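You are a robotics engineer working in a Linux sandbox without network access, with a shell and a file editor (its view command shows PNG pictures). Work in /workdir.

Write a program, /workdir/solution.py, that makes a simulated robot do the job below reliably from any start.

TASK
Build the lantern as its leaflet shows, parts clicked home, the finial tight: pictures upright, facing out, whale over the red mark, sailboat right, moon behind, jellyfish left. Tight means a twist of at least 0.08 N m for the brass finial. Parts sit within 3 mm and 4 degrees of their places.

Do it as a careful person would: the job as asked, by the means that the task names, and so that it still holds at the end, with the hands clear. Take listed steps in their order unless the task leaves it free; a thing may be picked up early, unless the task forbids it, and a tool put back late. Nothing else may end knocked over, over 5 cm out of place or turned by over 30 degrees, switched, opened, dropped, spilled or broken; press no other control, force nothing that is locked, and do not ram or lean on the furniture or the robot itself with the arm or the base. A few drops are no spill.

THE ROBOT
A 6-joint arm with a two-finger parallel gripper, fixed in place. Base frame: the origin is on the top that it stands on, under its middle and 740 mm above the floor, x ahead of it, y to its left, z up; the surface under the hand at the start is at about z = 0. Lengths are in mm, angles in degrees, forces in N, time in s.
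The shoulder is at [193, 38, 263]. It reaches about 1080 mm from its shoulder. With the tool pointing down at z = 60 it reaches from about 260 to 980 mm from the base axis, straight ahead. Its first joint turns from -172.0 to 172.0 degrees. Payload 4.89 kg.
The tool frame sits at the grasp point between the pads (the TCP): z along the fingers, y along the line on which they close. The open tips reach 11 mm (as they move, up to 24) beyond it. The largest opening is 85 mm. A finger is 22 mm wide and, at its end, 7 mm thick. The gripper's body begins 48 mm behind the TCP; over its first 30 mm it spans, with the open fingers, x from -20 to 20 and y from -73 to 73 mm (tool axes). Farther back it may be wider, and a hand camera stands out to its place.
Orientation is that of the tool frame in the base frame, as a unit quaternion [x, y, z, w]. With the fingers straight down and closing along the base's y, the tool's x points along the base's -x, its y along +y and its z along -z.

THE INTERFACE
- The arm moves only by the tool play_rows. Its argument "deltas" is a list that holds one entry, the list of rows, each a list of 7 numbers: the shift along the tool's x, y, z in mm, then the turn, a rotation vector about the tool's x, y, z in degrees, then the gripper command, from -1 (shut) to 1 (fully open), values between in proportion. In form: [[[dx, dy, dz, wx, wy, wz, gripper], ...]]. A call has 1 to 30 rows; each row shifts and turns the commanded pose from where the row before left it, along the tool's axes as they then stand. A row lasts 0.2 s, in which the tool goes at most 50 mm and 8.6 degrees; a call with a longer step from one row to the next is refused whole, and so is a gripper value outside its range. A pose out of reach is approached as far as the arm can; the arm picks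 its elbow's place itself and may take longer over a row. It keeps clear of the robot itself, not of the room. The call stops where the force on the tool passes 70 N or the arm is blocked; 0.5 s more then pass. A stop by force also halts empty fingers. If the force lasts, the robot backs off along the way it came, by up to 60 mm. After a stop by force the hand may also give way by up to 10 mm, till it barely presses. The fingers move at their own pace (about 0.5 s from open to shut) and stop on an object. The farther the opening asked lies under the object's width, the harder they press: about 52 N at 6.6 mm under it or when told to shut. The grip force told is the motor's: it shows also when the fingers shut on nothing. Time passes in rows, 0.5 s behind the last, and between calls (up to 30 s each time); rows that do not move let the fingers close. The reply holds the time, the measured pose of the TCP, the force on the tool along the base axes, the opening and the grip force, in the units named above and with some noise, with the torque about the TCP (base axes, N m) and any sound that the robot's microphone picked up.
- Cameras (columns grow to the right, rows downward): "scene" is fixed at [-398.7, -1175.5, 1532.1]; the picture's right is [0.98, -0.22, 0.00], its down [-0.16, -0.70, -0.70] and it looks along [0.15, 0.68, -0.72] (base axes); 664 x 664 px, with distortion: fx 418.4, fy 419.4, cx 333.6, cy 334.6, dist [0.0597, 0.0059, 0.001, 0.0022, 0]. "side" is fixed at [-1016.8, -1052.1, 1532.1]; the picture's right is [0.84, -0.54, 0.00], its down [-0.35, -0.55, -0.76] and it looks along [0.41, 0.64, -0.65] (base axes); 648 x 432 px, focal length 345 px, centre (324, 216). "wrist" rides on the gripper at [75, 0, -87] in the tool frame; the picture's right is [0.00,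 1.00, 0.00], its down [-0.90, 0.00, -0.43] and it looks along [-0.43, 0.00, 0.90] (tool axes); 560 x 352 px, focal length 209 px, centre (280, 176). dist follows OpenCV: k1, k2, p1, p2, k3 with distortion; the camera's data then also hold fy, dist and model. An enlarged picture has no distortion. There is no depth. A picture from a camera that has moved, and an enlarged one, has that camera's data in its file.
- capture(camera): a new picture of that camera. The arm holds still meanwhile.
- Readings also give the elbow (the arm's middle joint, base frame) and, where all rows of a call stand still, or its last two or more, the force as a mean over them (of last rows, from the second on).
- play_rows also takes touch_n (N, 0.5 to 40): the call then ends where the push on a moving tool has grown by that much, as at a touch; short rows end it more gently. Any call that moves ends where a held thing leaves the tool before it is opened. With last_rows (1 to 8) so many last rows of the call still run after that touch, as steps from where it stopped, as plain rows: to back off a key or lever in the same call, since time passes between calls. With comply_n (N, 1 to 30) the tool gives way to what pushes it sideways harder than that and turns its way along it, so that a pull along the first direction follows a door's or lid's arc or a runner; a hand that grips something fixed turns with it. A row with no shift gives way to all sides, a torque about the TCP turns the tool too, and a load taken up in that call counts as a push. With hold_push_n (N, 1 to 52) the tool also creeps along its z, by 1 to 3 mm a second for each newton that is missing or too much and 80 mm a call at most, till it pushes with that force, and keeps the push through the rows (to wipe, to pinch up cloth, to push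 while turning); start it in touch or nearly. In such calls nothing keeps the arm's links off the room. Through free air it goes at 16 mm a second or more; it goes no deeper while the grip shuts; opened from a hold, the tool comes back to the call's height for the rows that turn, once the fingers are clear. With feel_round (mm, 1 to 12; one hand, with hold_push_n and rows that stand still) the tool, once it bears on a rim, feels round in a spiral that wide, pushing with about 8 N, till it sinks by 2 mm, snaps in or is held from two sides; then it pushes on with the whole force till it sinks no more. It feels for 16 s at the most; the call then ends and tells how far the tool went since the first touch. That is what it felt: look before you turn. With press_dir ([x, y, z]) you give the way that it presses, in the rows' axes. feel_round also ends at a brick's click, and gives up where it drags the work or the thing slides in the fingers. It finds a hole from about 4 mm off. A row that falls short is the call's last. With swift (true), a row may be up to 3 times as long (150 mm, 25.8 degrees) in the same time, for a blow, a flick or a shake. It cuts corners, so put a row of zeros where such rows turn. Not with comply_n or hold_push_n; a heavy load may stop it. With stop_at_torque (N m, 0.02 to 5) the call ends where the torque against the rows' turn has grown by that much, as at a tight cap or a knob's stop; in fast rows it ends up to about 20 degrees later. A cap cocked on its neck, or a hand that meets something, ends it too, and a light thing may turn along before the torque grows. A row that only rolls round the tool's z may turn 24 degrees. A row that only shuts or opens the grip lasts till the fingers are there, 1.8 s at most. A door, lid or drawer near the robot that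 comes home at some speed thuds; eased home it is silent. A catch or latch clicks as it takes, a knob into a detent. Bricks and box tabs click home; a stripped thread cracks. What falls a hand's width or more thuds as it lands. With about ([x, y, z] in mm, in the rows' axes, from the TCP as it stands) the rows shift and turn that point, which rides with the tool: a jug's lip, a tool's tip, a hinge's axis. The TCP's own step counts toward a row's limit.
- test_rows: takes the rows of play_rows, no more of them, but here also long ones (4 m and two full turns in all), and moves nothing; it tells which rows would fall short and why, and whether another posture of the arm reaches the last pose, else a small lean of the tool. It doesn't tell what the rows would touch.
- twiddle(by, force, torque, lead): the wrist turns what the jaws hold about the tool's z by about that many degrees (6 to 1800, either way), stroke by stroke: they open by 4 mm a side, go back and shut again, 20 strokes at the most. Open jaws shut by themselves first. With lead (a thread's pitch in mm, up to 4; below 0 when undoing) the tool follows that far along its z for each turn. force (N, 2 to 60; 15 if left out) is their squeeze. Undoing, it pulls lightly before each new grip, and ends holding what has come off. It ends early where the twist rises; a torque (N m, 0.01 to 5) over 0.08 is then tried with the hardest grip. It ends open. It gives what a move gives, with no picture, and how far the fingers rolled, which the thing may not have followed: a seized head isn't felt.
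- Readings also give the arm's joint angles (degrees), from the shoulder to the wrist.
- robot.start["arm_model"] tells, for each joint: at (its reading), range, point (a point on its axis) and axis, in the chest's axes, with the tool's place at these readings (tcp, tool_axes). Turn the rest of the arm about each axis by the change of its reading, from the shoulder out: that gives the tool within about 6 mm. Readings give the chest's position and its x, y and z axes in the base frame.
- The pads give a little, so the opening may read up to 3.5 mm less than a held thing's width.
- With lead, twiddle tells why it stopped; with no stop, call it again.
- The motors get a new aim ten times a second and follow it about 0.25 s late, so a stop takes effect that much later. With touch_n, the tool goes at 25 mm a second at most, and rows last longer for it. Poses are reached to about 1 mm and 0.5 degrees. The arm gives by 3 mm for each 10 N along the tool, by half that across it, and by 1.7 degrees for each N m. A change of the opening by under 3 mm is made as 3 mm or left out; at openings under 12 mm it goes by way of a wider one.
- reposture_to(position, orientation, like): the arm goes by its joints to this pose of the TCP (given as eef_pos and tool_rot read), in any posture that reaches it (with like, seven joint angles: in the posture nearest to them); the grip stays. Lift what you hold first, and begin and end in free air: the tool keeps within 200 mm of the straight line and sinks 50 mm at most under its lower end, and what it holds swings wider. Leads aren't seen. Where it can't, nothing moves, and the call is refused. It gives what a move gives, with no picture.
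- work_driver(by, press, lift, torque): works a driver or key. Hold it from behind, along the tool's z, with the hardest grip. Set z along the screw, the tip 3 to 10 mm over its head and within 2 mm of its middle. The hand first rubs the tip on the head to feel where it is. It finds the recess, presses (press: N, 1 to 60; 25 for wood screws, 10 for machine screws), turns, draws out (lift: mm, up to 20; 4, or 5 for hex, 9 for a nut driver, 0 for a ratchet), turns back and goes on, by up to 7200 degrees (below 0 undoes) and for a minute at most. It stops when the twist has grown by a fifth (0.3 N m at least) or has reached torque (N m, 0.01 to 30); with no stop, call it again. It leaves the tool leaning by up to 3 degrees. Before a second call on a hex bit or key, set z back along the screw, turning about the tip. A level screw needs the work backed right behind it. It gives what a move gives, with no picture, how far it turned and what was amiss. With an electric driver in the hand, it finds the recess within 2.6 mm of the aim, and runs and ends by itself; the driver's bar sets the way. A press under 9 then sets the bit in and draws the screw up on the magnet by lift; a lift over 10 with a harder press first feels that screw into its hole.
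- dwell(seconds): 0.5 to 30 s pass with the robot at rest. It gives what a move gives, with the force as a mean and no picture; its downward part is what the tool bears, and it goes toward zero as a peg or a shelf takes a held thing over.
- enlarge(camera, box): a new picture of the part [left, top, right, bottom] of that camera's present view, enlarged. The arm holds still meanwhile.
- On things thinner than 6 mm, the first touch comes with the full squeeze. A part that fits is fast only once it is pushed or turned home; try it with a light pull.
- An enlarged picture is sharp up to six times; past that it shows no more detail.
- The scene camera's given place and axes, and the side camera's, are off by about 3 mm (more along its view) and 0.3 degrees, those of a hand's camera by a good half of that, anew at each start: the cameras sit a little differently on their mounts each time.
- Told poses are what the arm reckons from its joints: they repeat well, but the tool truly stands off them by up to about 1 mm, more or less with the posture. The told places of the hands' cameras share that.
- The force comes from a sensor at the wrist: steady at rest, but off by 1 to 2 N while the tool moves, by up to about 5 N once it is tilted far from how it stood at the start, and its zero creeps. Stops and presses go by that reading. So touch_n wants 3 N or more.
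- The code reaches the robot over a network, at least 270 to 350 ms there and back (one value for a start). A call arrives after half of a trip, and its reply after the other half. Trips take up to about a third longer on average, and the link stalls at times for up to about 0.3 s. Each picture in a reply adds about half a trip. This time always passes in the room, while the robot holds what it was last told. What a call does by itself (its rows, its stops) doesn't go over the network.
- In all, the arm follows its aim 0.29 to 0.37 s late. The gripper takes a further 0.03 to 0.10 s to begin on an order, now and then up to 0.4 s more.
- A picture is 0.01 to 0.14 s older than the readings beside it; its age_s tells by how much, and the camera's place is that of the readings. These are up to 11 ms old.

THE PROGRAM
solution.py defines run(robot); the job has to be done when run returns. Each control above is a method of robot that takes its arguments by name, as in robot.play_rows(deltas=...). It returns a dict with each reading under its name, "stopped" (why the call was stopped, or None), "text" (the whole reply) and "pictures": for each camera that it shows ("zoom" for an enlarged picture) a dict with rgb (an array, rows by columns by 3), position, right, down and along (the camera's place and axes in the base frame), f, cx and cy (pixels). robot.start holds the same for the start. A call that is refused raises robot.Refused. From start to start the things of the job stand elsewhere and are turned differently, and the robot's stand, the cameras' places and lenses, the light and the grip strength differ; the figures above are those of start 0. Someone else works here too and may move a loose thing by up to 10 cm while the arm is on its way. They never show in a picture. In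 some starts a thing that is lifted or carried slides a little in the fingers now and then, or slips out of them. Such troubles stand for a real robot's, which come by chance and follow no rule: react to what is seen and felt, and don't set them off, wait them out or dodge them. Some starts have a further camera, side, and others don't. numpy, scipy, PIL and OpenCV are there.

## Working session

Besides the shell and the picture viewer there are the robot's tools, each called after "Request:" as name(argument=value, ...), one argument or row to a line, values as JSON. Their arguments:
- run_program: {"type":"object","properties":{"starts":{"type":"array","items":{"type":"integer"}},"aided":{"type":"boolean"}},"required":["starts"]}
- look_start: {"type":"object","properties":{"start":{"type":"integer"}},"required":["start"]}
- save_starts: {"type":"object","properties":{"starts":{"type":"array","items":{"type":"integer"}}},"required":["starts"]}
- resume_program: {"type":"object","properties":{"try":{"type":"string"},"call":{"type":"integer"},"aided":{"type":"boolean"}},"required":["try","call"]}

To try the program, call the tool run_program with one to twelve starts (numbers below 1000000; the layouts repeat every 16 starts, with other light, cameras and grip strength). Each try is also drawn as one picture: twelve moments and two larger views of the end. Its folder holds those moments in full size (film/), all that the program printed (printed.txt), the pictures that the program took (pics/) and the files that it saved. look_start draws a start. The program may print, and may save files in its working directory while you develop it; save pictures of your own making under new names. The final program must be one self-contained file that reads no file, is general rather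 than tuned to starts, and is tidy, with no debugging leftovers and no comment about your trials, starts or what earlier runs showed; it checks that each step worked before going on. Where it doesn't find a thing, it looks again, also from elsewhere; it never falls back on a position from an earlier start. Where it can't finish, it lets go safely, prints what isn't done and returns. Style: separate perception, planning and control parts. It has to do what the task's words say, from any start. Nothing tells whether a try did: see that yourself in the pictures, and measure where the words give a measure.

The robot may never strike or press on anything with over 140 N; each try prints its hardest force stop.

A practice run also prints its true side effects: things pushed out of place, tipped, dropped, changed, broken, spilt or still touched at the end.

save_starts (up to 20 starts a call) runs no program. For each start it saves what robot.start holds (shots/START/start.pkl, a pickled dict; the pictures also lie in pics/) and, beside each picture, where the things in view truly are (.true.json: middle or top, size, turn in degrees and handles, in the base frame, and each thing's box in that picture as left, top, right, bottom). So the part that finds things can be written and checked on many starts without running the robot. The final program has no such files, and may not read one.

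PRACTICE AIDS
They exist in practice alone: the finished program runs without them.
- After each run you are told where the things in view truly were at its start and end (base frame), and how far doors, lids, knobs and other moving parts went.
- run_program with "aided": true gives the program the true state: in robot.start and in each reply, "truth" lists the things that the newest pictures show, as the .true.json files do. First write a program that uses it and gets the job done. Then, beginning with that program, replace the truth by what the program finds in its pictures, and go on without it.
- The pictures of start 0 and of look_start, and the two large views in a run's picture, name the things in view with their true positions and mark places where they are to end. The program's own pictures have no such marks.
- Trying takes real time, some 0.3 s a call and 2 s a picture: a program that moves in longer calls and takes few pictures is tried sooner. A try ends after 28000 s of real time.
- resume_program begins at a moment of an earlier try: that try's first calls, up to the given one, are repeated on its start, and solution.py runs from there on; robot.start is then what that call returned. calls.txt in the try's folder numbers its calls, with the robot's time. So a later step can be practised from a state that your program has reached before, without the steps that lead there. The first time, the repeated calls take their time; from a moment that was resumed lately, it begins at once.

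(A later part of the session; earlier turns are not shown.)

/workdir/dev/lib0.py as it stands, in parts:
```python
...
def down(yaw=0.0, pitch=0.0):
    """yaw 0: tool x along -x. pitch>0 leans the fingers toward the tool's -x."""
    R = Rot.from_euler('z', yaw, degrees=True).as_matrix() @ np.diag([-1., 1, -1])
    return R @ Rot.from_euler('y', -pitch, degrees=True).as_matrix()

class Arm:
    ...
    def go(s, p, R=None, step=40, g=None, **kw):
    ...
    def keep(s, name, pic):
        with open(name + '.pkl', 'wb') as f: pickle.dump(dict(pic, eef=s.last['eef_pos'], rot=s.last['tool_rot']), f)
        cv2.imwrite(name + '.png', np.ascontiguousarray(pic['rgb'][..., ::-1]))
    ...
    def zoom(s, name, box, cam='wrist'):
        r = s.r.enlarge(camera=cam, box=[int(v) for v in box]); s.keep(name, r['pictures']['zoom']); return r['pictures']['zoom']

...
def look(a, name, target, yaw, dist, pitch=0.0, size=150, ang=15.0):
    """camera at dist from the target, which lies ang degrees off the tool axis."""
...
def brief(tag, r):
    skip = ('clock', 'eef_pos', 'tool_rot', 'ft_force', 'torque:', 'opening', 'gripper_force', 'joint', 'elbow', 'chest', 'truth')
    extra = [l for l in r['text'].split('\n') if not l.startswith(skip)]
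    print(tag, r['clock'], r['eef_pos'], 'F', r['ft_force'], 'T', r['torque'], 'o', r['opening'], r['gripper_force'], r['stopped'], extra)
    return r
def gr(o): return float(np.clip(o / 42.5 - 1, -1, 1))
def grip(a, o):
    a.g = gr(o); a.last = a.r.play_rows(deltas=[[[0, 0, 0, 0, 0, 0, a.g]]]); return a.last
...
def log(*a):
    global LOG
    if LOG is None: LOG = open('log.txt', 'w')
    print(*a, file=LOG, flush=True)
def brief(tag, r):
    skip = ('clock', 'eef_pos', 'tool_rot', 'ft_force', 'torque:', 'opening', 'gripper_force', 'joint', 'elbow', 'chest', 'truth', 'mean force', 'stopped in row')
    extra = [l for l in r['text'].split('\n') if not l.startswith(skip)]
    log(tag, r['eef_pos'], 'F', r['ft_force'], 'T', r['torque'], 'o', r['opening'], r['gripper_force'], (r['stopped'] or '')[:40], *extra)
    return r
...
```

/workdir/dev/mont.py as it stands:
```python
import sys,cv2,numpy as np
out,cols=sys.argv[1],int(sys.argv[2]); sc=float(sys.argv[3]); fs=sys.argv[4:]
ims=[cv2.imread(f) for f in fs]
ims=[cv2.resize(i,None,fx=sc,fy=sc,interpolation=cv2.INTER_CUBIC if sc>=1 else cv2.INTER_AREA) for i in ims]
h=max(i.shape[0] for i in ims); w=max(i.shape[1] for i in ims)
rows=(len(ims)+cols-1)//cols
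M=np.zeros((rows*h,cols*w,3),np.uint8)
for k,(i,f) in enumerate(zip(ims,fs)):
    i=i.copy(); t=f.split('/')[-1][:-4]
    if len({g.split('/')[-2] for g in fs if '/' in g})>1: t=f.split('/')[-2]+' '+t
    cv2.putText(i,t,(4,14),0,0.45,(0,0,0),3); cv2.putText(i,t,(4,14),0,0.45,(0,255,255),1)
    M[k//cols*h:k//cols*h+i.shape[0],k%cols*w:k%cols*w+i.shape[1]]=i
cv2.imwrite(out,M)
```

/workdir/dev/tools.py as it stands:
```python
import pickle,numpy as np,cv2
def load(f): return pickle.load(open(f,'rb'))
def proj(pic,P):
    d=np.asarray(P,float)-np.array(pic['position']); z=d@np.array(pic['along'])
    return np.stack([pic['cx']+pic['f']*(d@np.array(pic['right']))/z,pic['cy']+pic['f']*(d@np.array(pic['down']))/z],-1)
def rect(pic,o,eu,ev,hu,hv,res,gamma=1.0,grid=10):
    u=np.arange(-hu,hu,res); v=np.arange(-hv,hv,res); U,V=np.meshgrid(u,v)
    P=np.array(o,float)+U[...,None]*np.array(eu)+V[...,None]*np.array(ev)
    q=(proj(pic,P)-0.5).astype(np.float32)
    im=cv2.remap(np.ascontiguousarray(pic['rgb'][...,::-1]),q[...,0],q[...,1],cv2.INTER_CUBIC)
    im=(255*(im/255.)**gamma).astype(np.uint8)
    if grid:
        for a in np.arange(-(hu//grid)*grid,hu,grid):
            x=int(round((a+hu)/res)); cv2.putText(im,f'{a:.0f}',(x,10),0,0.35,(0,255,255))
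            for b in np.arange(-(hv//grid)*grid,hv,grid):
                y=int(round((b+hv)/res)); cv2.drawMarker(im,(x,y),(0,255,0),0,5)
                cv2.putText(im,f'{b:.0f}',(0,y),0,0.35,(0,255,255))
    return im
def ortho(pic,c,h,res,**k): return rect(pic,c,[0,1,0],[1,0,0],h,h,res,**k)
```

View /tmp/m.png

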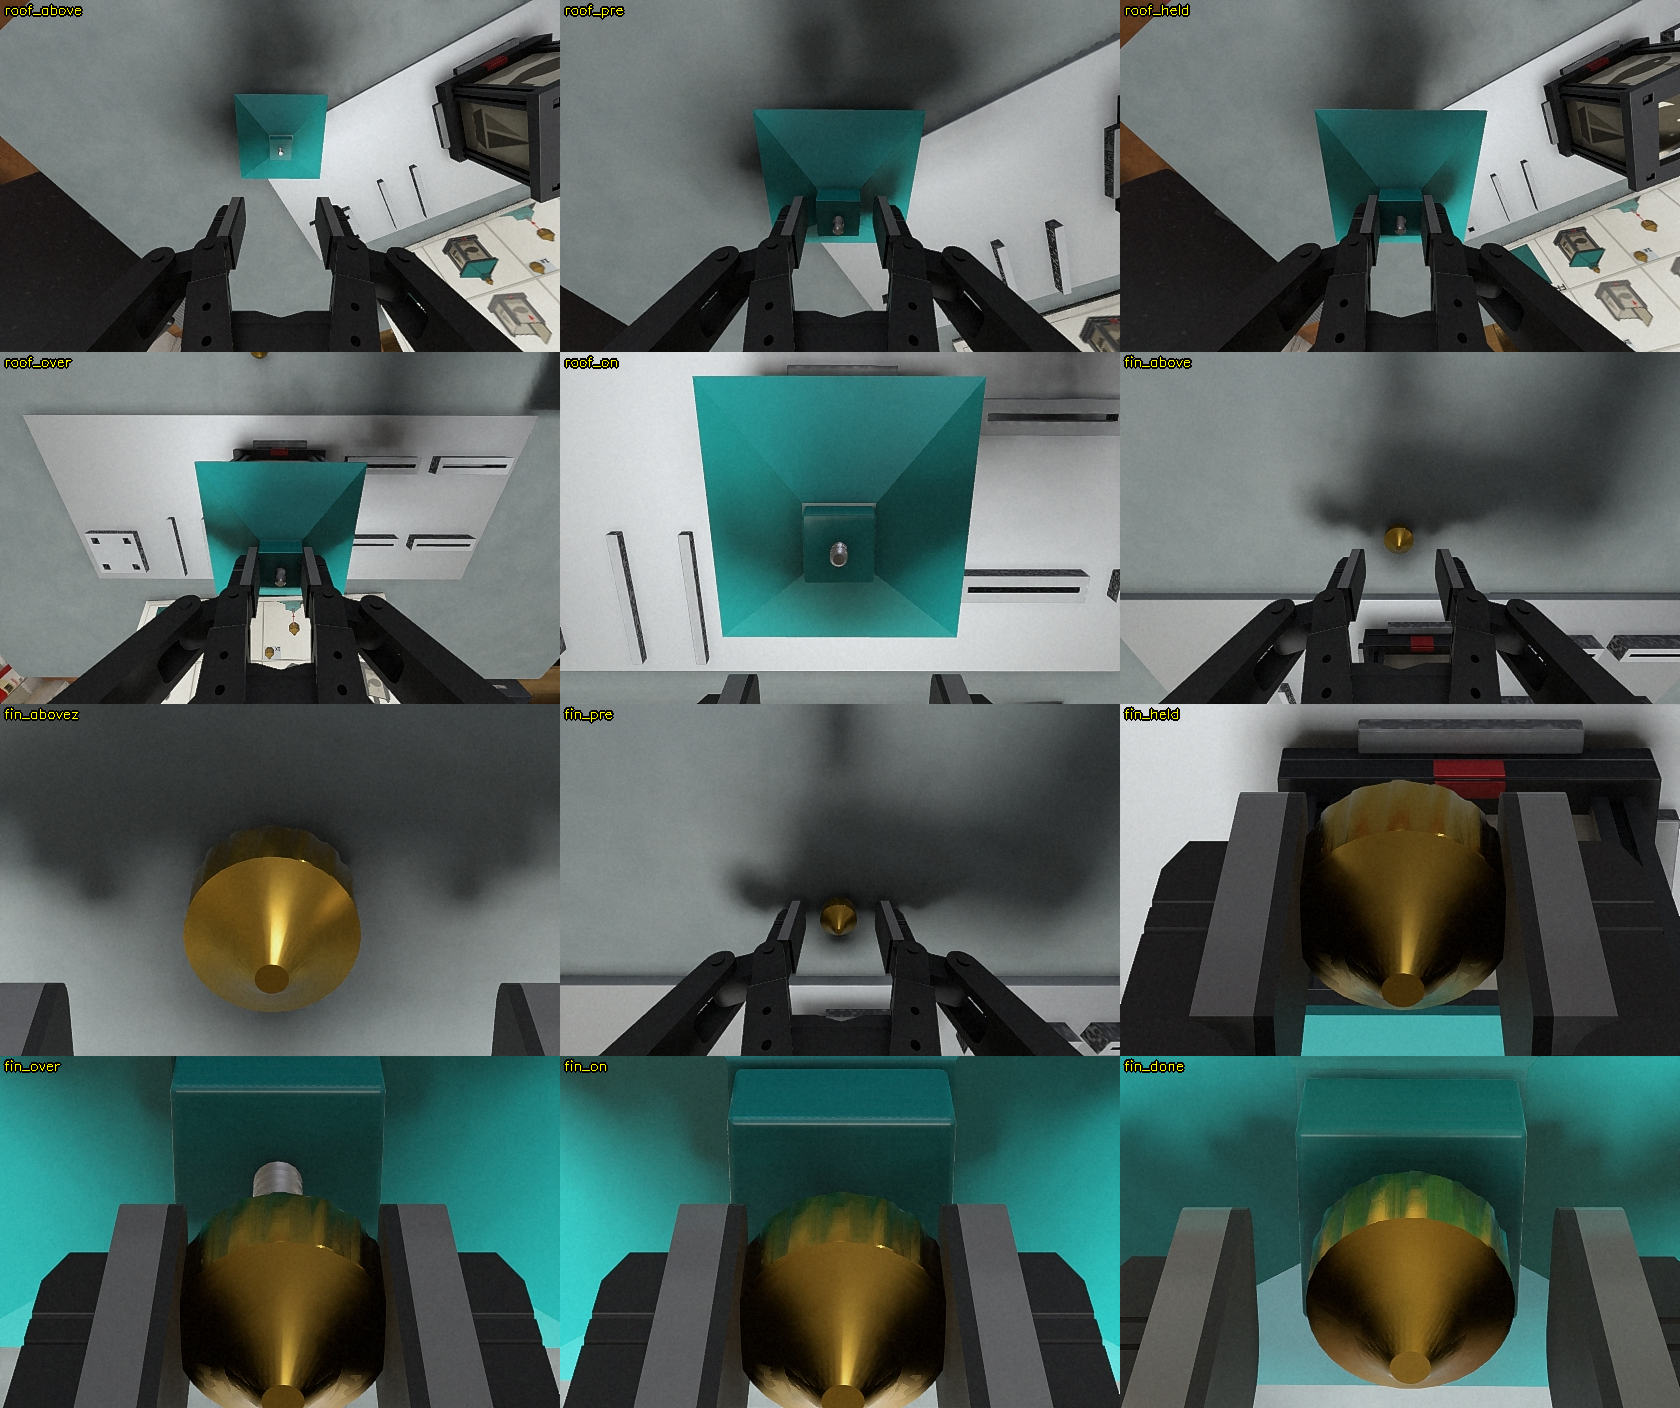

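```bash
cd /workdir; cat dev/lib0.py > solution.py; cat >> solution.py <<'EOF'

class Spy:
    def __init__(s, r): s._r = r; s.start = r.start; s.Refused = r.Refused
    def __getattr__(s, n):
        f = getattr(s._r, n)
        def g(**k):
            r = f(**k)
            if 'heard' in r['text'] or (r['stopped'] and 'as was asked' not in r['stopped']) or 'short by' in r['text']: log('  !!', n, r['clock'], r['eef_pos'], r['ft_force'], r['opening'], r['stopped'], [l for l in r['text'].split('\n') if 'heard' in l or 'short by' in l])
            return r
        return g
def T(a, pat, near=None, tag=''):
    r = a.r.capture(camera='scene'); c = [t for t in r['truth'] if pat in t['name']]
    if near is not None: c.sort(key=lambda t: np.linalg.norm(np.array(t['centre']) - near))
    if not c: log('   truth: none', pat); return None
    t = c[0]
    if tag: log('   truth', tag, t['name'], t['centre'], t['yaw'], t['tilt'], 'rel', np.round(np.array(t['centre']) - a.last['eef_pos'], 1))
    return t
def snap(a, name):
    r = a.r.capture(camera='wrist'); a.keep(name, dict(r['pictures']['wrist'], truth=r['truth']))
def servo(a, p):
    a.go(p)
    for i in range(3):
        e = np.array(p) - a.last['eef_pos']; e[2] = 0
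        if np.linalg.norm(e) < .45: break
        a.go(a.p + e)
def press(a, tag, fmax=58):
    for i in range(14):
        F = np.array(a.last['ft_force'])
        r = a.go(a.p + [F[0] * .12, F[1] * .12 + .5, -min(4, max(1, (fmax + 2 - F[2]) * .3))])
        if r['ft_force'][2] > fmax or 'snap' in r['text']: break
    brief(tag, r)
def run(robot):
    a = Arm(Spy(robot))
    a.go([a.p[0], a.p[1], 450]); snap(a, 'sv0')
    a.go([200, -500, 450], down(0)); snap(a, 'sv1')
    for yaw in (0, -90, -180):
        look(a, f'base{-yaw}', [235, -490, 27], yaw, 270, size=170)
    a.go([200, -500, 260], down(0)); snap(a, 'sv2')
    a.go([170, -700, 260], down(0)); snap(a, 'sv3')
    t = T(a, 'puck', tag='first'); c = t['centre']
    a.go([c[0], c[1], 200]); snap(a, 'puck200'); a.go([c[0], c[1], 130]); snap(a, 'puck130'); t = T(a, 'puck', tag='second')
    if t['tilt'] == 0 and t['centre'][1] < -560:
        c = t['centre']; grip(a, 62); a.go([c[0], c[1], 130]); a.go([c[0], c[1], c[2] + 22]); t = T(a, 'puck', tag='third'); grip(a, 0)
        a.go([c[0], c[1], 100]); a.go([235, -490, 100]); servo(a, [235, -490, 66]); T(a, 'puck', tag='carried')
        if a.last['opening'] > 30:
            brief('touch', a.go(a.p + [0, 0, -24], step=2, touch_n=5)); press(a, 'puck')
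        grip(a, 60)
    a.go([a.p[0], a.p[1], 240])
    for k, (src, d) in enumerate(zip([(307, -712), (353, -712), (307, -758), (353, -758)], [(41, 41), (-41, 41), (41, -41), (-41, -41)])):
        dst = np.array([235, -490]) + d
        a.g = gr(28); a.go([*src, 170]); servo(a, [*src, 108]); grip(a, 0); snap(a, f'post{k}a'); a.go([*src, 240]); a.go([*dst, 240]); servo(a, [*dst, 135]); snap(a, f'post{k}b'); T(a, 'post', [*dst, 90], 'carried')
        if a.last['opening'] > 10:
            brief('touch', a.go(a.p + [0, 0, -24], step=2, touch_n=5)); press(a, 'post')
        grip(a, 30); a.go([*dst, 170])
    for name, src, d, yaw in [('whale', (200, -255), (-41, 0), -90), ('sail', (310, -365), (0, -41), 0), ('moon', (200, -365), (41, 0), 90), ('jelly', (310, -255), (0, 41), -180)]:
        a.go([a.p[0], a.p[1], 200]); a.g = gr(20); a.go([*src, 200], down(0)) if name == 'jelly' else 0; a.go([*src, 180], down(-90)); servo(a, [*src, 100])
        grip(a, 0); snap(a, name + 'a'); a.go([*src, 240]); b = T(a, 'base'); dst = np.array(b['centre'][:2] if b else [235, -490]) + d
        a.go([*dst, 240], down((yaw - 90) / 2)); a.go([*dst, 228], down(yaw)); servo(a, [*dst, 222]); snap(a, name + 'b'); T(a, name, tag='carried')
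        if a.last['opening'] > 1.5:
            for dx in (0, 1, -1, 2, -2):
                if dx: servo(a, np.array([*dst, 222]) + a.R[:, 0] * dx)
                if not brief('touch', a.go(a.p + [0, 0, -25], step=2.5, touch_n=6))['stopped']: break
            else: return
            brief('touch', a.go([a.p[0], a.p[1], 108], step=5, touch_n=8))
        grip(a, 20); a.go([*dst, 180])
    a.go([235, -490, 200], down(0)); a.g = gr(36)
    a.go([323, -576, 200]); servo(a, [323, -576, 43]); grip(a, 0); snap(a, 'framea'); a.go([323, -576, 170]); b = T(a, 'base'); c = np.array(b['centre'][:2] if b else [235, -490])
    a.go([c[0], c[1] + 44, 170]); servo(a, [c[0], c[1] + 44, 155]); snap(a, 'frameb'); T(a, 'frame', tag='carried')
    if a.last['opening'] > 10:
        brief('touch', a.go(a.p + [0, 0, -24], step=2, touch_n=5)); press(a, 'frame', 30); T(a, 'frame', tag='set'); grip(a, 40); a.go([c[0], c[1] + 44, 170]); a.g = gr(72); a.go([*c, 150])
        brief('touch', a.go([*c, 130], step=2, touch_n=5)); press(a, 'frame both', 60); T(a, 'frame', tag='pressed')
    a.go([*c, 200])
    for n in ('roof', 'finial'):
        t = T(a, n, tag='first')
        if t is None: continue
        c = t['centre']; a.g = 1; a.go([c[0], c[1], 200]); snap(a, n + '200'); a.go([c[0], c[1], 120]); snap(a, n + '120'); a.zoom(n + '120z', [180, 40, 380, 200]); T(a, n, tag='second'); a.go([c[0], c[1], 200])
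EOF
```

```text
(no output)
```

Request:
run_program(
  starts=[1,2,3,4,6,11],
  aided=true,
)

```text
start 1: the program ran to its end; ended at 369 s after 249 calls; force stops 0; side effects: none; picture: runs/007_start1/film.png
truly, at the start (base frame, mm): whale panel middle [200.0, -255.0, 53.0], turned -90.0 degrees; sailboat panel middle [310.0, -365.0, 53.0], turned -90.0 degrees; moon panel middle [200.0, -365.0, 53.0], turned -90.0 degrees; jellyfish panel middle [310.0, -255.0, 53.0], turned -90.0 degrees; lantern top frame middle [323.0, -620.0, 24.0], turned -90.0 degrees; led puck middle [225.0, -605.0, 21.0], turned -90.0 degrees; grooved post middle [307.0, -712.0, 63.0], turned -90.0 degrees; grooved post middle [307.0, -758.0, 63.0], turned -90.0 degrees; grooved post middle [353.0, -712.0, 63.0], turned -90.0 degrees; grooved post middle [353.0, -758.0, 63.0], turned -90.0 degrees; lantern roof middle [210.0, -722.0, 40.0], turned -90.0 degrees; brass finial middle [164.0, -622.0, 21.0], turned 14.0 degrees
truly, at the end (base frame, mm): whale panel middle [195.0, -491.0, 71.0], turned -90.0 degrees; sailboat panel middle [235.0, -531.0, 71.0], turned 0.0 degrees; moon panel middle [277.0, -491.0, 71.0], turned 90.0 degrees; jellyfish panel middle [235.0, -450.0, 71.0], turned -180.0 degrees; lantern top frame middle [236.0, -491.0, 121.0], turned -90.0 degrees; led puck middle [235.0, -491.0, 28.0], turned -90.0 degrees; grooved post middle [276.0, -450.0, 70.0], turned -90.0 degrees; grooved post middle [276.0, -532.0, 70.0], turned -90.0 degrees; grooved post middle [194.0, -450.0, 70.0], turned -90.0 degrees; grooved post middle [194.0, -532.0, 70.0], turned -90.0 degrees; lantern roof middle [210.0, -722.0, 40.0], turned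 -90.0 degrees; brass finial middle [164.0, -622.0, 21.0], turned 14.0 degrees; lantern base middle [235.0, -491.0, 18.0], turned -90.0 degrees; slotted jig plate middle [265.0, -490.0, 12.0], turned -90.0 degrees; lantern leaflet middle [525.0, -443.0, 133.0], turned -89.0 degrees; repair jig plate middle [270.0, -490.0, -180.0], turned -90.0 degrees

start 2: the program crashed; ended at 9 s after 9 calls; force stops 0; side effects: none; picture: runs/007_start2/film.png
truly, at the start (base frame, mm): whale panel middle [200.0, -255.0, 53.0], turned -90.0 degrees; sailboat panel middle [310.0, -365.0, 53.0], turned -90.0 degrees; moon panel middle [200.0, -365.0, 53.0], turned -90.0 degrees; jellyfish panel middle [310.0, -255.0, 53.0], turned -90.0 degrees; lantern top frame middle [323.0, -620.0, 24.0], turned -90.0 degrees; led puck middle [134.0, -490.0, 17.0], turned 54.0 degrees; grooved post middle [307.0, -712.0, 63.0], turned -90.0 degrees; grooved post middle [307.0, -758.0, 63.0], turned -90.0 degrees; grooved post middle [353.0, -712.0, 63.0], turned -90.0 degrees; grooved post middle [353.0, -758.0, 63.0], turned -90.0 degrees; lantern roof middle [133.0, -765.0, 38.0], turned -14.0 degrees; brass finial middle [238.0, -602.0, 21.0], turned -92.0 degrees
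truly, at the end (base frame, mm): whale panel middle [200.0, -255.0, 53.0], turned -90.0 degrees; sailboat panel middle [310.0, -365.0, 53.0], turned -90.0 degrees; moon panel middle [200.0, -365.0, 53.0], turned -90.0 degrees; jellyfish panel middle [310.0, -255.0, 53.0], turned -90.0 degrees; lantern top frame middle [323.0, -620.0, 24.0], turned -90.0 degrees; led puck middle [134.0, -490.0, 17.0], turned 54.0 degrees; grooved post middle [307.0, -712.0, 63.0], turned -90.0 degrees; grooved post middle [307.0, -758.0, 63.0], turned -90.0 degrees; grooved post middle [353.0, -712.0, 63.0], turned -90.0 degrees; grooved post middle [353.0, -758.0, 63.0], turned -90.0 degrees; lantern roof middle [133.0, -765.0, 38.0], turned -14.0 degrees; brass finial middle [238.0, -602.0, 21.0], turned -92.0 degrees
Traceback (most recent call last):
  File "solution.py", line 137, in run
    look(a, f'base{-yaw}', [235, -490, 27], yaw, 270, size=170)
    ~~~~^^^^^^^^^^^^^^^^^^^^^^^^^^^^^^^^^^^^^^^^^^^^^^^^^^^^^^^
  File "solution.py", line 63, in look
    return a.zoom(name, [max(0, u - w), max(0, v - h), min(560, u + w), min(352, v + h)])
           ~~~~~~^^^^^^^^^^^^^^^^^^^^^^^^^^^^^^^^^^^^^^^^^^^^^^^^^^^^^^^^^^^^^^^^^^^^^^^^
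  File "solution.py", line 42, in zoom
    r = s.r.enlarge(camera=cam, box=[int(v) for v in box]); s.keep(name, r['pictures']['zoom']); return r['pictures']['zoom']
  File "solution.py", line 107, in g
    r = f(**k)
Refused: 411 is not a number from 0 to 352

start 3: the program ran to its end; ended at 342 s after 235 calls; force stops 0; side effects: none; picture: runs/007_start3/film.png
truly, at the start (base frame, mm): whale panel middle [200.0, -255.0, 53.0], turned -90.0 degrees; sailboat panel middle [310.0, -365.0, 53.0], turned -90.0 degrees; moon panel middle [200.0, -365.0, 53.0], turned -90.0 degrees; jellyfish panel middle [310.0, -255.0, 53.0], turned -90.0 degrees; lantern top frame middle [323.0, -620.0, 24.0], turned -90.0 degrees; led puck middle [138.0, -487.0, 19.0], turned 164.0 degrees; grooved post middle [307.0, -712.0, 63.0], turned -90.0 degrees; grooved post middle [307.0, -758.0, 63.0], turned -90.0 degrees; grooved post middle [353.0, -712.0, 63.0], turned -90.0 degrees; grooved post middle [353.0, -758.0, 63.0], turned -90.0 degrees; lantern roof middle [140.0, -803.0, 38.0], turned -121.0 degrees; brass finial middle [127.0, -570.0, 11.0], turned 93.0 degrees; lantern leaflet middle [534.0, -531.0, 133.0], turned -99.0 degrees
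truly, at the end (base frame, mm): whale panel middle [195.0, -491.0, 71.0], turned -90.0 degrees; sailboat panel middle [235.0, -532.0, 71.0], turned 0.0 degrees; moon panel middle [277.0, -491.0, 71.0], turned 90.0 degrees; jellyfish panel middle [236.0, -450.0, 71.0], turned 180.0 degrees; lantern top frame middle [235.0, -490.0, 121.0], turned -90.0 degrees; led puck middle [138.0, -487.0, 18.0], turned 165.0 degrees; grooved post middle [276.0, -450.0, 70.0], turned -90.0 degrees; grooved post middle [276.0, -532.0, 70.0], turned -90.0 degrees; grooved post middle [194.0, -450.0, 70.0], turned -90.0 degrees; grooved post middle [194.0, -532.0, 70.0], turned -90.0 degrees; lantern roof middle [140.0, -804.0, 37.0], turned -121.0 degrees; brass finial middle [127.0, -570.0, 11.0], turned 93.0 degrees; lantern base middle [235.0, -491.0, 18.0], turned -90.0 degrees; slotted jig plate middle [265.0, -490.0, 12.0], turned -90.0 degrees; lantern leaflet middle [534.0, -531.0, 133.0], turned -99.0 degrees

start 4: the program ran to its end; ended at 366 s after 237 calls; force stops 0; side effects: none; picture: runs/007_start4/film.png
truly, at the start (base frame, mm): whale panel middle [200.0, -255.0, 53.0], turned -90.0 degrees; sailboat panel middle [310.0, -365.0, 53.0], turned -90.0 degrees; moon panel middle [200.0, -365.0, 53.0], turned -90.0 degrees; jellyfish panel middle [310.0, -255.0, 53.0], turned -90.0 degrees; lantern top frame middle [323.0, -620.0, 24.0], turned -90.0 degrees; led puck middle [149.0, -299.0, 21.0], turned -125.0 degrees; grooved post middle [307.0, -712.0, 63.0], turned -90.0 degrees; grooved post middle [307.0, -758.0, 63.0], turned -90.0 degrees; grooved post middle [353.0, -712.0, 63.0], turned -90.0 degrees; grooved post middle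 [353.0, -758.0, 63.0], turned -90.0 degrees; lantern roof middle [186.0, -787.0, 40.0], turned 106.0 degrees; brass finial middle [113.0, -666.0, 9.0], turned -143.0 degrees; slotted jig plate middle [265.0, -490.0, 12.0], turned -90.0 degrees; lantern base middle [235.0, -490.0, 18.0], turned -90.0 degrees; lantern leaflet middle [529.0, -590.0, 133.0], turned -82.0 degrees
truly, at the end (base frame, mm): whale panel middle [195.0, -491.0, 71.0], turned -90.0 degrees; sailboat panel middle [235.0, -532.0, 71.0], turned 0.0 degrees; moon panel middle [276.0, -491.0, 71.0], turned 90.0 degrees; jellyfish panel middle [235.0, -449.0, 71.0], turned -180.0 degrees; lantern top frame middle [236.0, -490.0, 121.0], turned -90.0 degrees; led puck middle [149.0, -299.0, 21.0], turned -125.0 degrees; grooved post middle [277.0, -449.0, 70.0], turned -90.0 degrees; grooved post middle [277.0, -531.0, 70.0], turned -90.0 degrees; grooved post middle [195.0, -450.0, 70.0], turned -90.0 degrees; grooved post middle [195.0, -532.0, 70.0], turned -90.0 degrees; lantern roof middle [186.0, -787.0, 40.0], turned 106.0 degrees; brass finial middle [113.0, -666.0, 9.0], turned -143.0 degrees; lantern base middle [236.0, -491.0, 18.0], turned -90.0 degrees; slotted jig plate middle [265.0, -490.0, 12.0], turned -90.0 degrees; lantern leaflet middle [529.0, -590.0, 133.0], turned -82.0 degrees

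start 6: the program ran to its end; ended at 332 s after 224 calls; force stops 1, the hardest at 122 N; side effects: none; picture: runs/007_start6/film.png
truly, at the start (base frame, mm): whale panel middle [200.0, -255.0, 53.0], turned -90.0 degrees; sailboat panel middle [310.0, -365.0, 53.0], turned -90.0 degrees; moon panel middle [200.0, -365.0, 53.0], turned -90.0 degrees; jellyfish panel middle [310.0, -255.0, 53.0], turned -90.0 degrees; lantern top frame middle [323.0, -620.0, 24.0], turned -90.0 degrees; led puck middle [225.0, -605.0, 21.0], turned -90.0 degrees; grooved post middle [307.0, -712.0, 63.0], turned -90.0 degrees; grooved post middle [307.0, -758.0, 63.0], turned -90.0 degrees; grooved post middle [353.0, -712.0, 63.0], turned -90.0 degrees; grooved post middle [353.0, -758.0, 63.0], turned -90.0 degrees; lantern roof middle [205.0, -779.0, 40.0], turned -38.0 degrees; brass finial middle [97.0, -585.0, 9.0], turned -176.0 degrees; lantern leaflet middle [557.0, -449.0, 133.0], turned -88.0 degrees
truly, at the end (base frame, mm): whale panel middle [195.0, -489.0, 80.0], turned -91.0 degrees; sailboat panel middle [236.0, -530.0, 79.0], turned 0.0 degrees; moon panel middle [277.0, -490.0, 75.0], turned 89.0 degrees; jellyfish panel middle [236.0, -448.0, 75.0], turned 179.0 degrees; lantern top frame middle [323.0, -620.0, 24.0], turned -90.0 degrees; led puck middle [233.0, -492.0, 34.0], turned -91.0 degrees; grooved post middle [277.0, -449.0, 71.0], turned -91.0 degrees; grooved post middle [276.0, -531.0, 76.0], turned -90.0 degrees; grooved post middle [195.0, -448.0, 76.0], turned -90.0 degrees; grooved post middle [194.0, -530.0, 81.0], turned -90.0 degrees; lantern roof middle [205.0, -779.0, 40.0], turned -38.0 degrees; brass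 finial middle [97.0, -585.0, 9.0], turned -176.0 degrees; lantern base middle [233.0, -492.0, 24.0], turned -91.0 degrees; slotted jig plate middle [265.0, -490.0, 12.0], turned -90.0 degrees

start 11: the program ran to its end; ended at 323 s after 226 calls; force stops 0; side effects: none; picture: runs/007_start11/film.png
truly, at the start (base frame, mm): whale panel middle [200.0, -255.0, 53.0], turned -90.0 degrees; sailboat panel middle [310.0, -365.0, 53.0], turned -90.0 degrees; moon panel middle [200.0, -365.0, 53.0], turned -90.0 degrees; jellyfish panel middle [310.0, -255.0, 53.0], turned -90.0 degrees; lantern top frame middle [323.0, -620.0, 24.0], turned -90.0 degrees; led puck middle [229.0, -659.0, 21.0], turned 165.0 degrees; grooved post middle [307.0, -712.0, 63.0], turned -90.0 degrees; grooved post middle [307.0, -758.0, 63.0], turned -90.0 degrees; grooved post middle [353.0, -712.0, 63.0], turned -90.0 degrees; grooved post middle [353.0, -758.0, 63.0], turned -90.0 degrees; lantern roof middle [191.0, -796.0, 39.0], turned 142.0 degrees; brass finial middle [127.0, -642.0, 11.0], turned 81.0 degrees; lantern base middle [235.0, -490.0, 18.0], turned -90.0 degrees; slotted jig plate middle [265.0, -490.0, 12.0], turned -90.0 degrees; lantern leaflet middle [523.0, -504.0, 133.0], turned -93.0 degrees
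truly, at the end (base frame, mm): whale panel middle [203.0, -256.0, 53.0], turned -90.0 degrees; sailboat panel middle [310.0, -365.0, 60.0], turned -90.0 degrees; moon panel middle [276.0, -491.0, 71.0], turned 90.0 degrees; jellyfish panel middle [235.0, -450.0, 71.0], turned -180.0 degrees; lantern top frame middle [235.0, -491.0, 121.0], turned -89.0 degrees; led puck middle [235.0, -491.0, 28.0], turned 165.0 degrees; grooved post middle [276.0, -450.0, 70.0], turned -90.0 degrees; grooved post middle [276.0, -532.0, 70.0], turned -90.0 degrees; grooved post middle [258.0, -539.0, 132.0], turned 155.0 degrees; grooved post middle [194.0, -532.0, 70.0], turned -90.0 degrees; lantern roof middle [191.0, -797.0, 39.0], turned 142.0 degrees; brass finial middle [127.0, -642.0, 11.0], turned 81.0 degrees; lantern base middle [235.0, -491.0, 18.0], turned -90.0 degrees; slotted jig plate middle [265.0, -490.0, 12.0], turned -90.0 degrees; lantern leaflet middle [523.0, -504.0, 133.0], turned -93.0 degrees
```

```bash
cd /workdir/runs; for d in $(ls | tail -6); do echo == $d; tail -1 $d/calls.txt; grep -v '^touch' $d/log.txt | grep -v "heard: snap'\]" | cut -c1-170; done
```

```text
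== 007_start1
249 368.8 s play_rows
   truth first led puck [225.0, -605.0, 21.0] -90.0 0 rel [  56.    94.5 -239.3]
   truth second led puck [225.0, -605.0, 21.0] -90.0 0 rel [   0.8   -0.5 -109.6]
   truth third led puck [225.0, -605.0, 21.0] -90.0 0 rel [  0.7  -0.4 -22.6]
   truth carried led puck [235.0, -490.0, 43.0] -90.0 0 rel [  0.6  -0.3 -23.2]
puck [234.7, -489.9, 51.3] F [-1.9, 2.9, 18.2] T [0.16, 0.07, 0.01] o 41.9 42.6  heard: snap
   truth carried grooved post [276.0, -449.0, 90.0] -90.0 0 rel [  0.3  -0.2 -45.1]
post [276.3, -449.0, 115.0] F [0.6, 1.4, 28.3] T [0.24, 0.11, 0.0] o 14.1 42.4  heard: snap
   truth carried grooved post [195.0, -449.0, 90.0] -90.0 0 rel [  0.9   0.1 -45. ]
post [194.0, -449.2, 114.6] F [-1.1, 2.1, 29.0] T [0.23, 0.0, 0.03] o 14.1 43.0  heard: snap
   truth carried grooved post [277.0, -531.0, 90.0] -90.0 0 rel [  0.6  -0.4 -44.9]
post [276.2, -531.2, 114.6] F [0.9, 1.2, 25.5] T [0.26, 0.07, 0.01] o 14.1 43.3  heard: snap
   truth carried grooved post [194.0, -531.0, 91.0] -90.0 0 rel [  0.1  -0.1 -43.6]
post [194.6, -531.2, 114.2] F [-0.6, 2.4, 26.4] T [0.34, -0.04, 0.03] o 14.1 43.6  heard: snap
   truth carried whale panel [194.0, -491.0, 175.0] -90.0 0 rel [ -0.3  -0.9 -46.2]
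   truth carried sailboat panel [235.0, -531.0, 175.0] 0.0 0 rel [  0.3   0.2 -47.5]
   truth carried moon panel [276.0, -490.0, 175.0] 90.0 0 rel [ -0.1   0.4 -46.9]
   truth carried jellyfish panel [235.0, -449.0, 176.0] -180.0 0 rel [ -0.4  -0.4 -45.8]
   truth carried lantern top frame [236.0, -489.0, 136.0] -90.0 0 rel [  0.8 -42.9 -20.3]
frame [235.2, -446.0, 140.6] F [0.8, 0.4, 32.4] T [0.03, 0.11, 0.02] o 20.8 42.8 
   truth set lantern top frame [236.0, -490.0, 121.0] -90.0 0 rel [  0.8 -44.  -19.6]
  !! play_rows 335.0 [234.5, -488.8, 140.1] [0.6, 0.2, 0.3] 72.8 stopped in row 1: the held thing left the tool; the commanded pose is now the measured one []
  !! play_rows 342.2 [234.6, -489.2, 141.3] [-0.1, 1.0, 6.9] 70.1 stopped in row 1: the held thing left the tool; the commanded pose is now the measured one []
  !! play_rows 347.6 [234.8, -488.8, 140.5] [0.1, 0.8, 8.1] 71.5 stopped in row 1: the held thing left the tool; the commanded pose is now the measured one []
  !! play_rows 350.8 [234.9, -488.9, 141.1] [0.1, 0.7, 4.9] 70.1 stopped in row 1: the held thing left the tool; the commanded pose is now the measured one []
frame both [235.0, -488.9, 140.7] F [-0.3, 1.5, 14.4] T [0.08, 0.07, 0.0] o 71.5 5.6 
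   truth pressed lantern top frame [236.0, -491.0, 120.0] -90.0 0 rel [  1.   -2.1 -20.7]
  !! play_rows 354.7 [234.9, -489.7, 198.7] [0.1, 0.2, -0.2] 73.3 stopped in row 2: the held thing left the tool; the commanded pose is now the measured one []
   truth first lantern roof [210.0, -722.0, 40.0] -90.0 0 rel [ -24.9 -232.3 -158.7]
   truth second lantern roof [210.0, -722.0, 40.0] -90.0 0 rel [ -0.6   0.3 -79.9]
   truth first brass finial [164.0, -622.0, 21.0] 14.0 0 rel [ -46.7   99.9 -179.7]
   truth second brass finial [164.0, -622.0, 21.0] 14.0 0 rel [  0.    0.  -99.1]
== 007_start11
226 322.5 s play_rows
   truth first led puck [229.0, -659.0, 21.0] 165.0 0 rel [  58.7   40.7 -239.7]
   truth second led puck [229.0, -659.0, 21.0] 165.0 0 rel [  -0.4   -0.4 -110. ]
   truth third led puck [229.0, -659.0, 21.0] 165.0 0 rel [ -0.2  -0.1 -22.7]
   truth carried led puck [234.0, -490.0, 43.0] 165.0 0 rel [ -0.9  -0.5 -23.4]
puck [235.3, -490.0, 51.4] F [-0.4, 3.5, 28.1] T [0.17, 0.06, 0.0] o 41.4 50.6  heard: snap
   truth carried grooved post [276.0, -449.0, 89.0] -90.0 0 rel [ -0.6  -0.2 -46. ]
post [276.3, -449.0, 115.8] F [-0.1, 1.2, 17.9] T [0.04, 0.09, 0.0] o 14.1 50.8  heard: snap
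  !! play_rows 99.6 [353.7, -711.4, 240.3] [-0.3, -0.1, -0.2] 0.0 stopped in row 4: the held thing left the tool; the commanded pose is now the measured one ['heard: thud
   truth carried grooved post [276.0, -449.0, 70.0] -90.0 0 rel [ 82.   -0.3 -65.7]
   truth carried grooved post [276.0, -531.0, 89.0] -90.0 0 rel [  0.4  -0.1 -46.5]
post [275.9, -531.0, 115.7] F [1.3, 1.7, 33.2] T [0.31, 0.05, -0.01] o 14.1 51.0  heard: snap
   truth carried grooved post [194.0, -531.0, 88.0] -90.0 0 rel [  0.4   0.1 -46.6]
post [193.7, -531.0, 116.4] F [1.1, 0.8, 17.0] T [0.26, -0.07, 0.0] o 14.1 51.2  heard: snap
  !! play_rows 164.1 [199.6, -255.7, 228.9] [0.2, -0.5, -0.3] 0.0 stopped in row 4: the held thing left the tool; the commanded pose is now the measured one []
   truth carried whale panel [203.0, -256.0, 53.0] -90.0 4 rel [   9.2  233.8 -168.6]
  !! play_rows 184.5 [310.1, -365.1, 238.5] [0.5, -0.3, -0.1] 0.0 stopped in row 4: the held thing left the tool; the commanded pose is now the measured one []
   truth carried sailboat panel [310.0, -365.0, 60.0] -90.0 13 rel [  74.9  166.1 -162.4]
   truth carried moon panel [275.0, -490.0, 173.0] 90.0 0 rel [ -1.    0.3 -48.4]
   truth carried jellyfish panel [234.0, -449.0, 174.0] -180.0 0 rel [ -0.7   0.  -47.7]
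   truth carried lantern top frame [235.0, -490.0, 135.0] -90.0 0 rel [  0.1 -43.6 -20.9]
frame [234.9, -446.5, 140.1] F [-1.3, 2.1, 30.8] T [-0.03, -0.2, 0.02] o 20.9 51.0 
   truth set lantern top frame [235.0, -490.0, 121.0] -90.0 2 rel [  0.1 -43.5 -19.1]
  !! play_rows 295.3 [234.8, -489.3, 140.3] [0.1, 0.2, 7.2] 70.7 stopped in row 1: the held thing left the tool; the commanded pose is now the measured one []
frame both [235.0, -487.5, 137.7] F [-0.3, 6.3, 62.2] T [0.07, 0.16, 0.01] o 76.0 32.6 
   truth pressed lantern top frame [235.0, -491.0, 120.0] -90.0 0 rel [  0.   -3.5 -17.7]
  !! play_rows 307.7 [235.1, -488.9, 189.8] [0.1, -0.5, 0.1] 71.8 stopped in row 3: the held thing left the tool; the commanded pose is now the measured one []
   truth first lantern roof [191.0, -797.0, 39.0] 142.0 11 rel [ -44.1 -308.1 -150.8]
   truth second lantern roof [191.0, -797.0, 39.0] 142.0 11 rel [  0.2   0.2 -81.1]
   truth first brass finial [127.0, -642.0, 11.0] 81.0 85 rel [ -63.6  155.  -188.3]
   truth second brass finial [127.0, -642.0, 11.0] 81.0 85 rel [  -0.4    0.2 -109. ]
== 007_start2
8 8.7 s capture
  !! play_rows 1.3 [-199.1, -750.6, 272.0] [-0.1, -0.3, -1.1] 85.3 None ["out of reach, approached as far as the arm can: row 2 (row 2: the arm would meet the robot's bod
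  !! play_rows 3.0 [-199.1, -750.5, 271.7] [-0.1, -0.3, -0.9] 85.3 None ["out of reach, approached as far as the arm can: row 1 (row 1: the arm would meet the robot's bod
  !! play_rows 5.9 [-199.1, -750.5, 271.7] [-0.4, 0.2, -1.0] 85.3 None ["out of reach, approached as far as the arm can: row 1 (row 1: the arm would meet the robot's body
== 007_start3
235 341.8 s play_rows
   truth first led puck [138.0, -487.0, 19.0] 164.0 25 rel [ -32.4  212.  -240.9]
   truth second led puck [138.0, -487.0, 19.0] 164.0 25 rel [  -0.4   -1.5 -111.3]
   truth carried grooved post [275.0, -450.0, 89.0] -90.0 0 rel [ -0.4  -0.6 -45.5]
post [276.1, -449.1, 115.3] F [0.4, 1.0, 27.9] T [0.24, 0.09, 0.0] o 14.1 50.7  heard: snap
   truth carried grooved post [193.0, -449.0, 90.0] -90.0 0 rel [ -0.9   0.2 -44.8]
post [193.6, -449.2, 114.5] F [0.3, 2.0, 29.1] T [0.17, -0.1, 0.03] o 14.1 50.8  heard: snap
   truth carried grooved post [276.0, -531.0, 91.0] -90.0 0 rel [ -0.5   0.3 -44. ]
post [276.3, -531.5, 114.0] F [-0.5, 1.8, 25.9] T [0.18, 0.18, 0.01] o 14.1 50.7  heard: snap
   truth carried grooved post [194.0, -531.0, 90.0] -90.0 0 rel [ -0.1  -0.4 -44.7]
post [193.8, -529.8, 120.1] F [-0.4, 2.1, 58.4] T [0.34, 0.02, 0.03] o 14.1 50.0 
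   truth carried whale panel [194.0, -490.0, 175.0] -90.0 0 rel [  0.2   0.3 -46.9]
   truth carried sailboat panel [235.0, -532.0, 175.0] 0.0 0 rel [  0.3  -0.3 -47. ]
   truth carried moon panel [277.0, -491.0, 175.0] 90.0 0 rel [  0.3   0.  -47.1]
   truth carried jellyfish panel [236.0, -451.0, 175.0] -180.0 1 rel [  1.   -0.6 -46.3]
   truth carried lantern top frame [236.0, -490.0, 136.0] -90.0 0 rel [  0.9 -43.5 -20. ]
frame [235.0, -446.8, 140.9] F [-1.2, 0.9, 32.2] T [-0.04, 0.12, -0.01] o 20.9 50.7 
   truth set lantern top frame [236.0, -491.0, 121.0] -90.0 1 rel [  1.  -44.2 -19.9]
frame both [234.9, -490.8, 138.9] F [0.3, 2.3, 32.5] T [0.13, 0.16, 0.01] o 74.8 15.4  heard: snap
   truth pressed lantern top frame [235.0, -490.0, 120.0] -90.0 0 rel [  0.1   0.8 -18.9]
  !! play_rows 326.4 [234.8, -490.9, 199.1] [0.0, 0.3, -0.4] 72.8 stopped in row 2: the held thing left the tool; the commanded pose is now the measured one []
   truth first lantern roof [140.0, -804.0, 37.0] -121.0 14 rel [ -94.8 -313.1 -162.1]
   truth second lantern roof [140.0, -804.0, 37.0] -121.0 14 rel [  0.4  -0.5 -83.1]
   truth first brass finial [127.0, -570.0, 11.0] 93.0 85 rel [ -12.5  233.2 -189.4]
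   truth second brass finial [127.0, -570.0, 11.0] 93.0 85 rel [   0.7   -0.6 -109.4]
== 007_start4
237 365.6 s play_rows
   truth first led puck [149.0, -299.0, 21.0] -125.0 0 rel [ -20.3  401.1 -238.5]
   truth second led puck [149.0, -299.0, 21.0] -125.0 0 rel [   0.4   -1.6 -108.9]
   truth carried grooved post [277.0, -449.0, 89.0] -90.0 0 rel [  0.1   0.5 -45.8]
post [276.7, -449.0, 116.1] F [-1.8, 2.3, 27.1] T [0.08, 0.04, -0.03] o 14.1 54.6  heard: snap
   truth carried grooved post [195.0, -449.0, 89.0] -90.0 0 rel [  1.4   0.6 -46.7]
post [193.7, -449.1, 116.5] F [-1.0, 3.3, 18.2] T [0.14, -0.13, 0.0] o 14.1 54.6  heard: snap
   truth carried grooved post [276.0, -531.0, 90.0] -90.0 0 rel [ -0.1  -0.2 -44.8]
post [276.5, -530.7, 114.4] F [0.8, 0.9, 26.0] T [0.25, 0.02, 0.0] o 14.1 54.5  heard: snap
   truth carried grooved post [194.0, -531.0, 91.0] -90.0 0 rel [  0.4   0.  -43.5]
post [193.8, -531.0, 113.7] F [-1.5, 2.6, 35.5] T [0.23, -0.05, 0.02] o 14.1 54.8  heard: snap
   truth carried whale panel [195.0, -490.0, 175.0] -90.0 0 rel [  0.    0.1 -47.3]
   truth carried sailboat panel [235.0, -531.0, 176.0] 0.0 0 rel [ -1.5   0.6 -46.4]
   truth carried moon panel [276.0, -489.0, 175.0] 90.0 0 rel [ -0.7   0.8 -46. ]
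   truth carried jellyfish panel [235.0, -449.0, 174.0] -180.0 0 rel [ -0.6   0.1 -47.8]
   truth carried lantern top frame [236.0, -489.0, 135.0] -90.0 0 rel [  0.4 -43.4 -20.8]
frame [235.5, -445.7, 140.6] F [0.3, -0.8, 31.7] T [0.14, -0.12, 0.03] o 20.7 54.7 
   truth set lantern top frame [236.0, -489.0, 121.0] -90.0 0 rel [  0.5 -43.3 -19.6]
frame both [236.0, -488.7, 136.8] F [-0.6, 3.3, 60.3] T [-0.24, 0.06, 0.0] o 79.2 34.6 
   truth pressed lantern top frame [236.0, -490.0, 120.0] -90.0 0 rel [  0.   -1.3 -16.8]
  !! play_rows 349.4 [236.0, -488.8, 184.9] [-0.6, 0.4, 0.4] 72.0 stopped in row 3: the held thing left the tool; the commanded pose is now the measured one []
   truth first lantern roof [186.0, -787.0, 40.0] 106.0 0 rel [ -50.  -298.2 -144.9]
   truth second lantern roof [186.0, -787.0, 40.0] 106.0 0 rel [  1.    0.5 -79.9]
   truth first brass finial [113.0, -666.0, 9.0] -143.0 132 rel [ -72.3  121.2 -191.2]
   truth second brass finial [113.0, -666.0, 9.0] -143.0 132 rel [ 3.000e-01  1.000e-01 -1.108e+02]
== 007_start6
224 331.4 s play_rows
   truth first led puck [225.0, -605.0, 21.0] -90.0 0 rel [  54.5   95.  -239.4]
   truth second led puck [225.0, -605.0, 21.0] -90.0 0 rel [  -0.8    0.4 -109.5]
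   truth third led puck [225.0, -605.0, 21.0] -90.0 0 rel [ -0.8   0.8 -22.4]
   truth carried led puck [234.0, -490.0, 43.0] -90.0 0 rel [ -0.9  -0.1 -23.5]
puck [235.3, -489.3, 51.3] F [0.0, 2.3, 28.5] T [0.25, 0.28, 0.01] o 41.9 42.9  heard: snap
   truth carried grooved post [276.0, -448.0, 89.0] -90.0 0 rel [ -0.2   0.6 -45.7]
post [275.7, -448.6, 116.0] F [-1.7, 1.2, 26.7] T [0.3, 0.15, 0.0] o 13.9 43.1  heard: snap
   truth carried grooved post [195.0, -449.0, 91.0] -90.0 0 rel [  1.2   0.2 -44.5]
post [194.2, -448.2, 115.1] F [-0.9, 1.4, 30.2] T [0.35, 0.09, 0.01] o 13.9 42.7  heard: snap
   truth carried grooved post [277.0, -531.0, 89.0] -90.0 0 rel [  0.7  -0.3 -46.1]
post [276.2, -531.3, 115.8] F [-1.7, 1.0, 27.2] T [0.23, 0.07, 0.0] o 13.9 42.4  heard: snap
   truth carried grooved post [194.0, -531.0, 90.0] -90.0 0 rel [ -0.3  -0.1 -45.1]
post [194.3, -531.3, 115.0] F [0.1, 2.8, 18.4] T [0.2, 0.21, 0.01] o 13.9 43.0  heard: snap
   truth carried whale panel [196.0, -490.0, 174.0] -90.0 0 rel [  0.6   0.7 -48.1]
   truth carried sailboat panel [236.0, -531.0, 175.0] 0.0 0 rel [  0.3   0.  -46.7]
   truth carried moon panel [277.0, -490.0, 175.0] 90.0 0 rel [  0.   -0.1 -46.6]
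   truth carried jellyfish panel [236.0, -449.0, 175.0] 180.0 0 rel [  0.2   0.  -46.7]
  !! play_rows 293.8 [235.2, -466.9, 189.1] [1.1, 0.2, 1.3] 20.1 None ['out of reach, approached as far as the arm can: row 11 (row 11: joint 6 at its end (1 is at the sh
  !! play_rows 295.6 [239.3, -459.1, 189.0] [0.9, -0.3, 1.4] 36.0 None ['out of reach, approached as far as the arm can: row 1 (row 1: joint 6 at its end (1 is at the sho
  !! play_rows 297.2 [246.6, -460.5, 104.9] [1.8, 0.1, 1.9] 43.7 stopped in row 4: the force on the tool passed its limit at 122 N (the readings are from after the stop);
  !! play_rows 298.4 [250.6, -471.3, 106.1] [-1.0, 0.9, 8.4] 38.4 None ['out of reach, approached as far as the arm can: row 1 (row 1: joint 6 at its end (1 is at the sho
  !! play_rows 299.6 [257.4, -487.0, 107.9] [-10.2, 8.6, 13.4] 35.3 None ['out of reach, approached as far as the arm can: row 1 (row 1: joint 6 at its end (1 is at the s
  !! play_rows 300.8 [261.6, -496.7, 112.2] [-18.2, 15.2, 24.4] 34.7 None ['out of reach, approached as far as the arm can: row 1 (row 1: joint 6 at its end (1 is at the 
  !! play_rows 307.8 [40.8, -197.3, 168.7] [0.7, 0.2, 1.8] 0.0 None ["out of reach, approached as far as the arm can: row 4 (row 4: the arm would meet the robot's body; s
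  !! play_rows 309.0 [41.1, -197.2, 165.6] [1.3, 0.2, 1.4] 0.0 None ["out of reach, approached as far as the arm can: row 1 (row 1: the arm would meet the robot's body; s
   truth carried lantern top frame [323.0, -620.0, 24.0] -90.0 0 rel [  90.3 -172.2 -141.1]
  !! play_rows 317.3 [97.5, -301.5, 196.5] [1.3, -1.0, 1.4] 0.0 None ["out of reach, approached as far as the arm can: row 6 (row 6: the arm would meet the robot's body; 
   truth first lantern roof [205.0, -779.0, 40.0] -38.0 0 rel [ 107.5 -477.5 -156.5]
  !! play_rows 319.7 [97.5, -302.8, 196.5] [1.4, 0.0, 0.9] 85.2 None ["out of reach, approached as far as the arm can: row 1 (row 1: the arm would meet the robot's body; 
   truth second lantern roof [205.0, -779.0, 40.0] -38.0 0 rel [ 107.3 -476.8  -76.5]
   truth first brass finial [97.0, -585.0, 9.0] -176.0 132 rel [  -1.4 -282.7 -188.1]
  !! play_rows 326.4 [98.4, -302.4, 196.9] [0.5, -0.7, 0.8] 85.2 None ["out of reach, approached as far as the arm can: row 1 (row 1: the arm would meet the robot's body;
   truth second brass finial [97.0, -585.0, 9.0] -176.0 132 rel [  -1.7 -282.7 -108. ]
```

```bash
cd /workdir/runs/007_start11; python3 - <<'EOF'
import sys; sys.path.insert(0,'/workdir/dev')
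from tools import *
for n in ['post1a','post2a','whalea','saila','moona','framea']:
    p=load(n+'.pkl')
    print(n,p['eef'],[(t['name'][:8],t['centre'],t['yaw'],t['tilt']) for t in p['truth'] if ('post' in t['name'] and t['tilt']>0) or ('panel' in t['name'] and t['tilt']>0)])
p=load('../003_start0/post0top.pkl'); print(p['position'])
EOF
python3 ../../dev/mont.py /tmp/m.png 3 1 post1a.png post2a.png moona.png jellya.png framea.png sv1.png; cat ../007_start*/log.txt | grep -c slid
```

```text
post1a [352.9, -711.7, 108.0] []
post2a [307.2, -757.7, 108.1] [('grooved ', [345.0, -668.0, 35.0], 154.0, 90)]
whalea [199.9, -254.7, 100.3] [('grooved ', [345.0, -668.0, 35.0], 154.0, 90)]
saila [310.6, -364.8, 99.8] [('whale pa', [203.0, -256.0, 53.0], -90.0, 4), ('grooved ', [345.0, -668.0, 35.0], 154.0, 90)]
moona [200.4, -364.9, 99.6] [('whale pa', [203.0, -256.0, 53.0], -90.0, 4), ('sailboat', [310.0, -365.0, 60.0], -90.0, 13), ('grooved ', [345.0, -668.0, 35.0], 154.0, 90)]
framea [323.3, -576.1, 43.9] [('whale pa', [203.0, -256.0, 53.0], -90.0, 5), ('sailboat', [310.0, -365.0, 60.0], -90.0, 13), ('grooved ', [345.0, -668.0, 35.0], 154.0, 90)]
[ 234.  -711.8  378.5]
0
```

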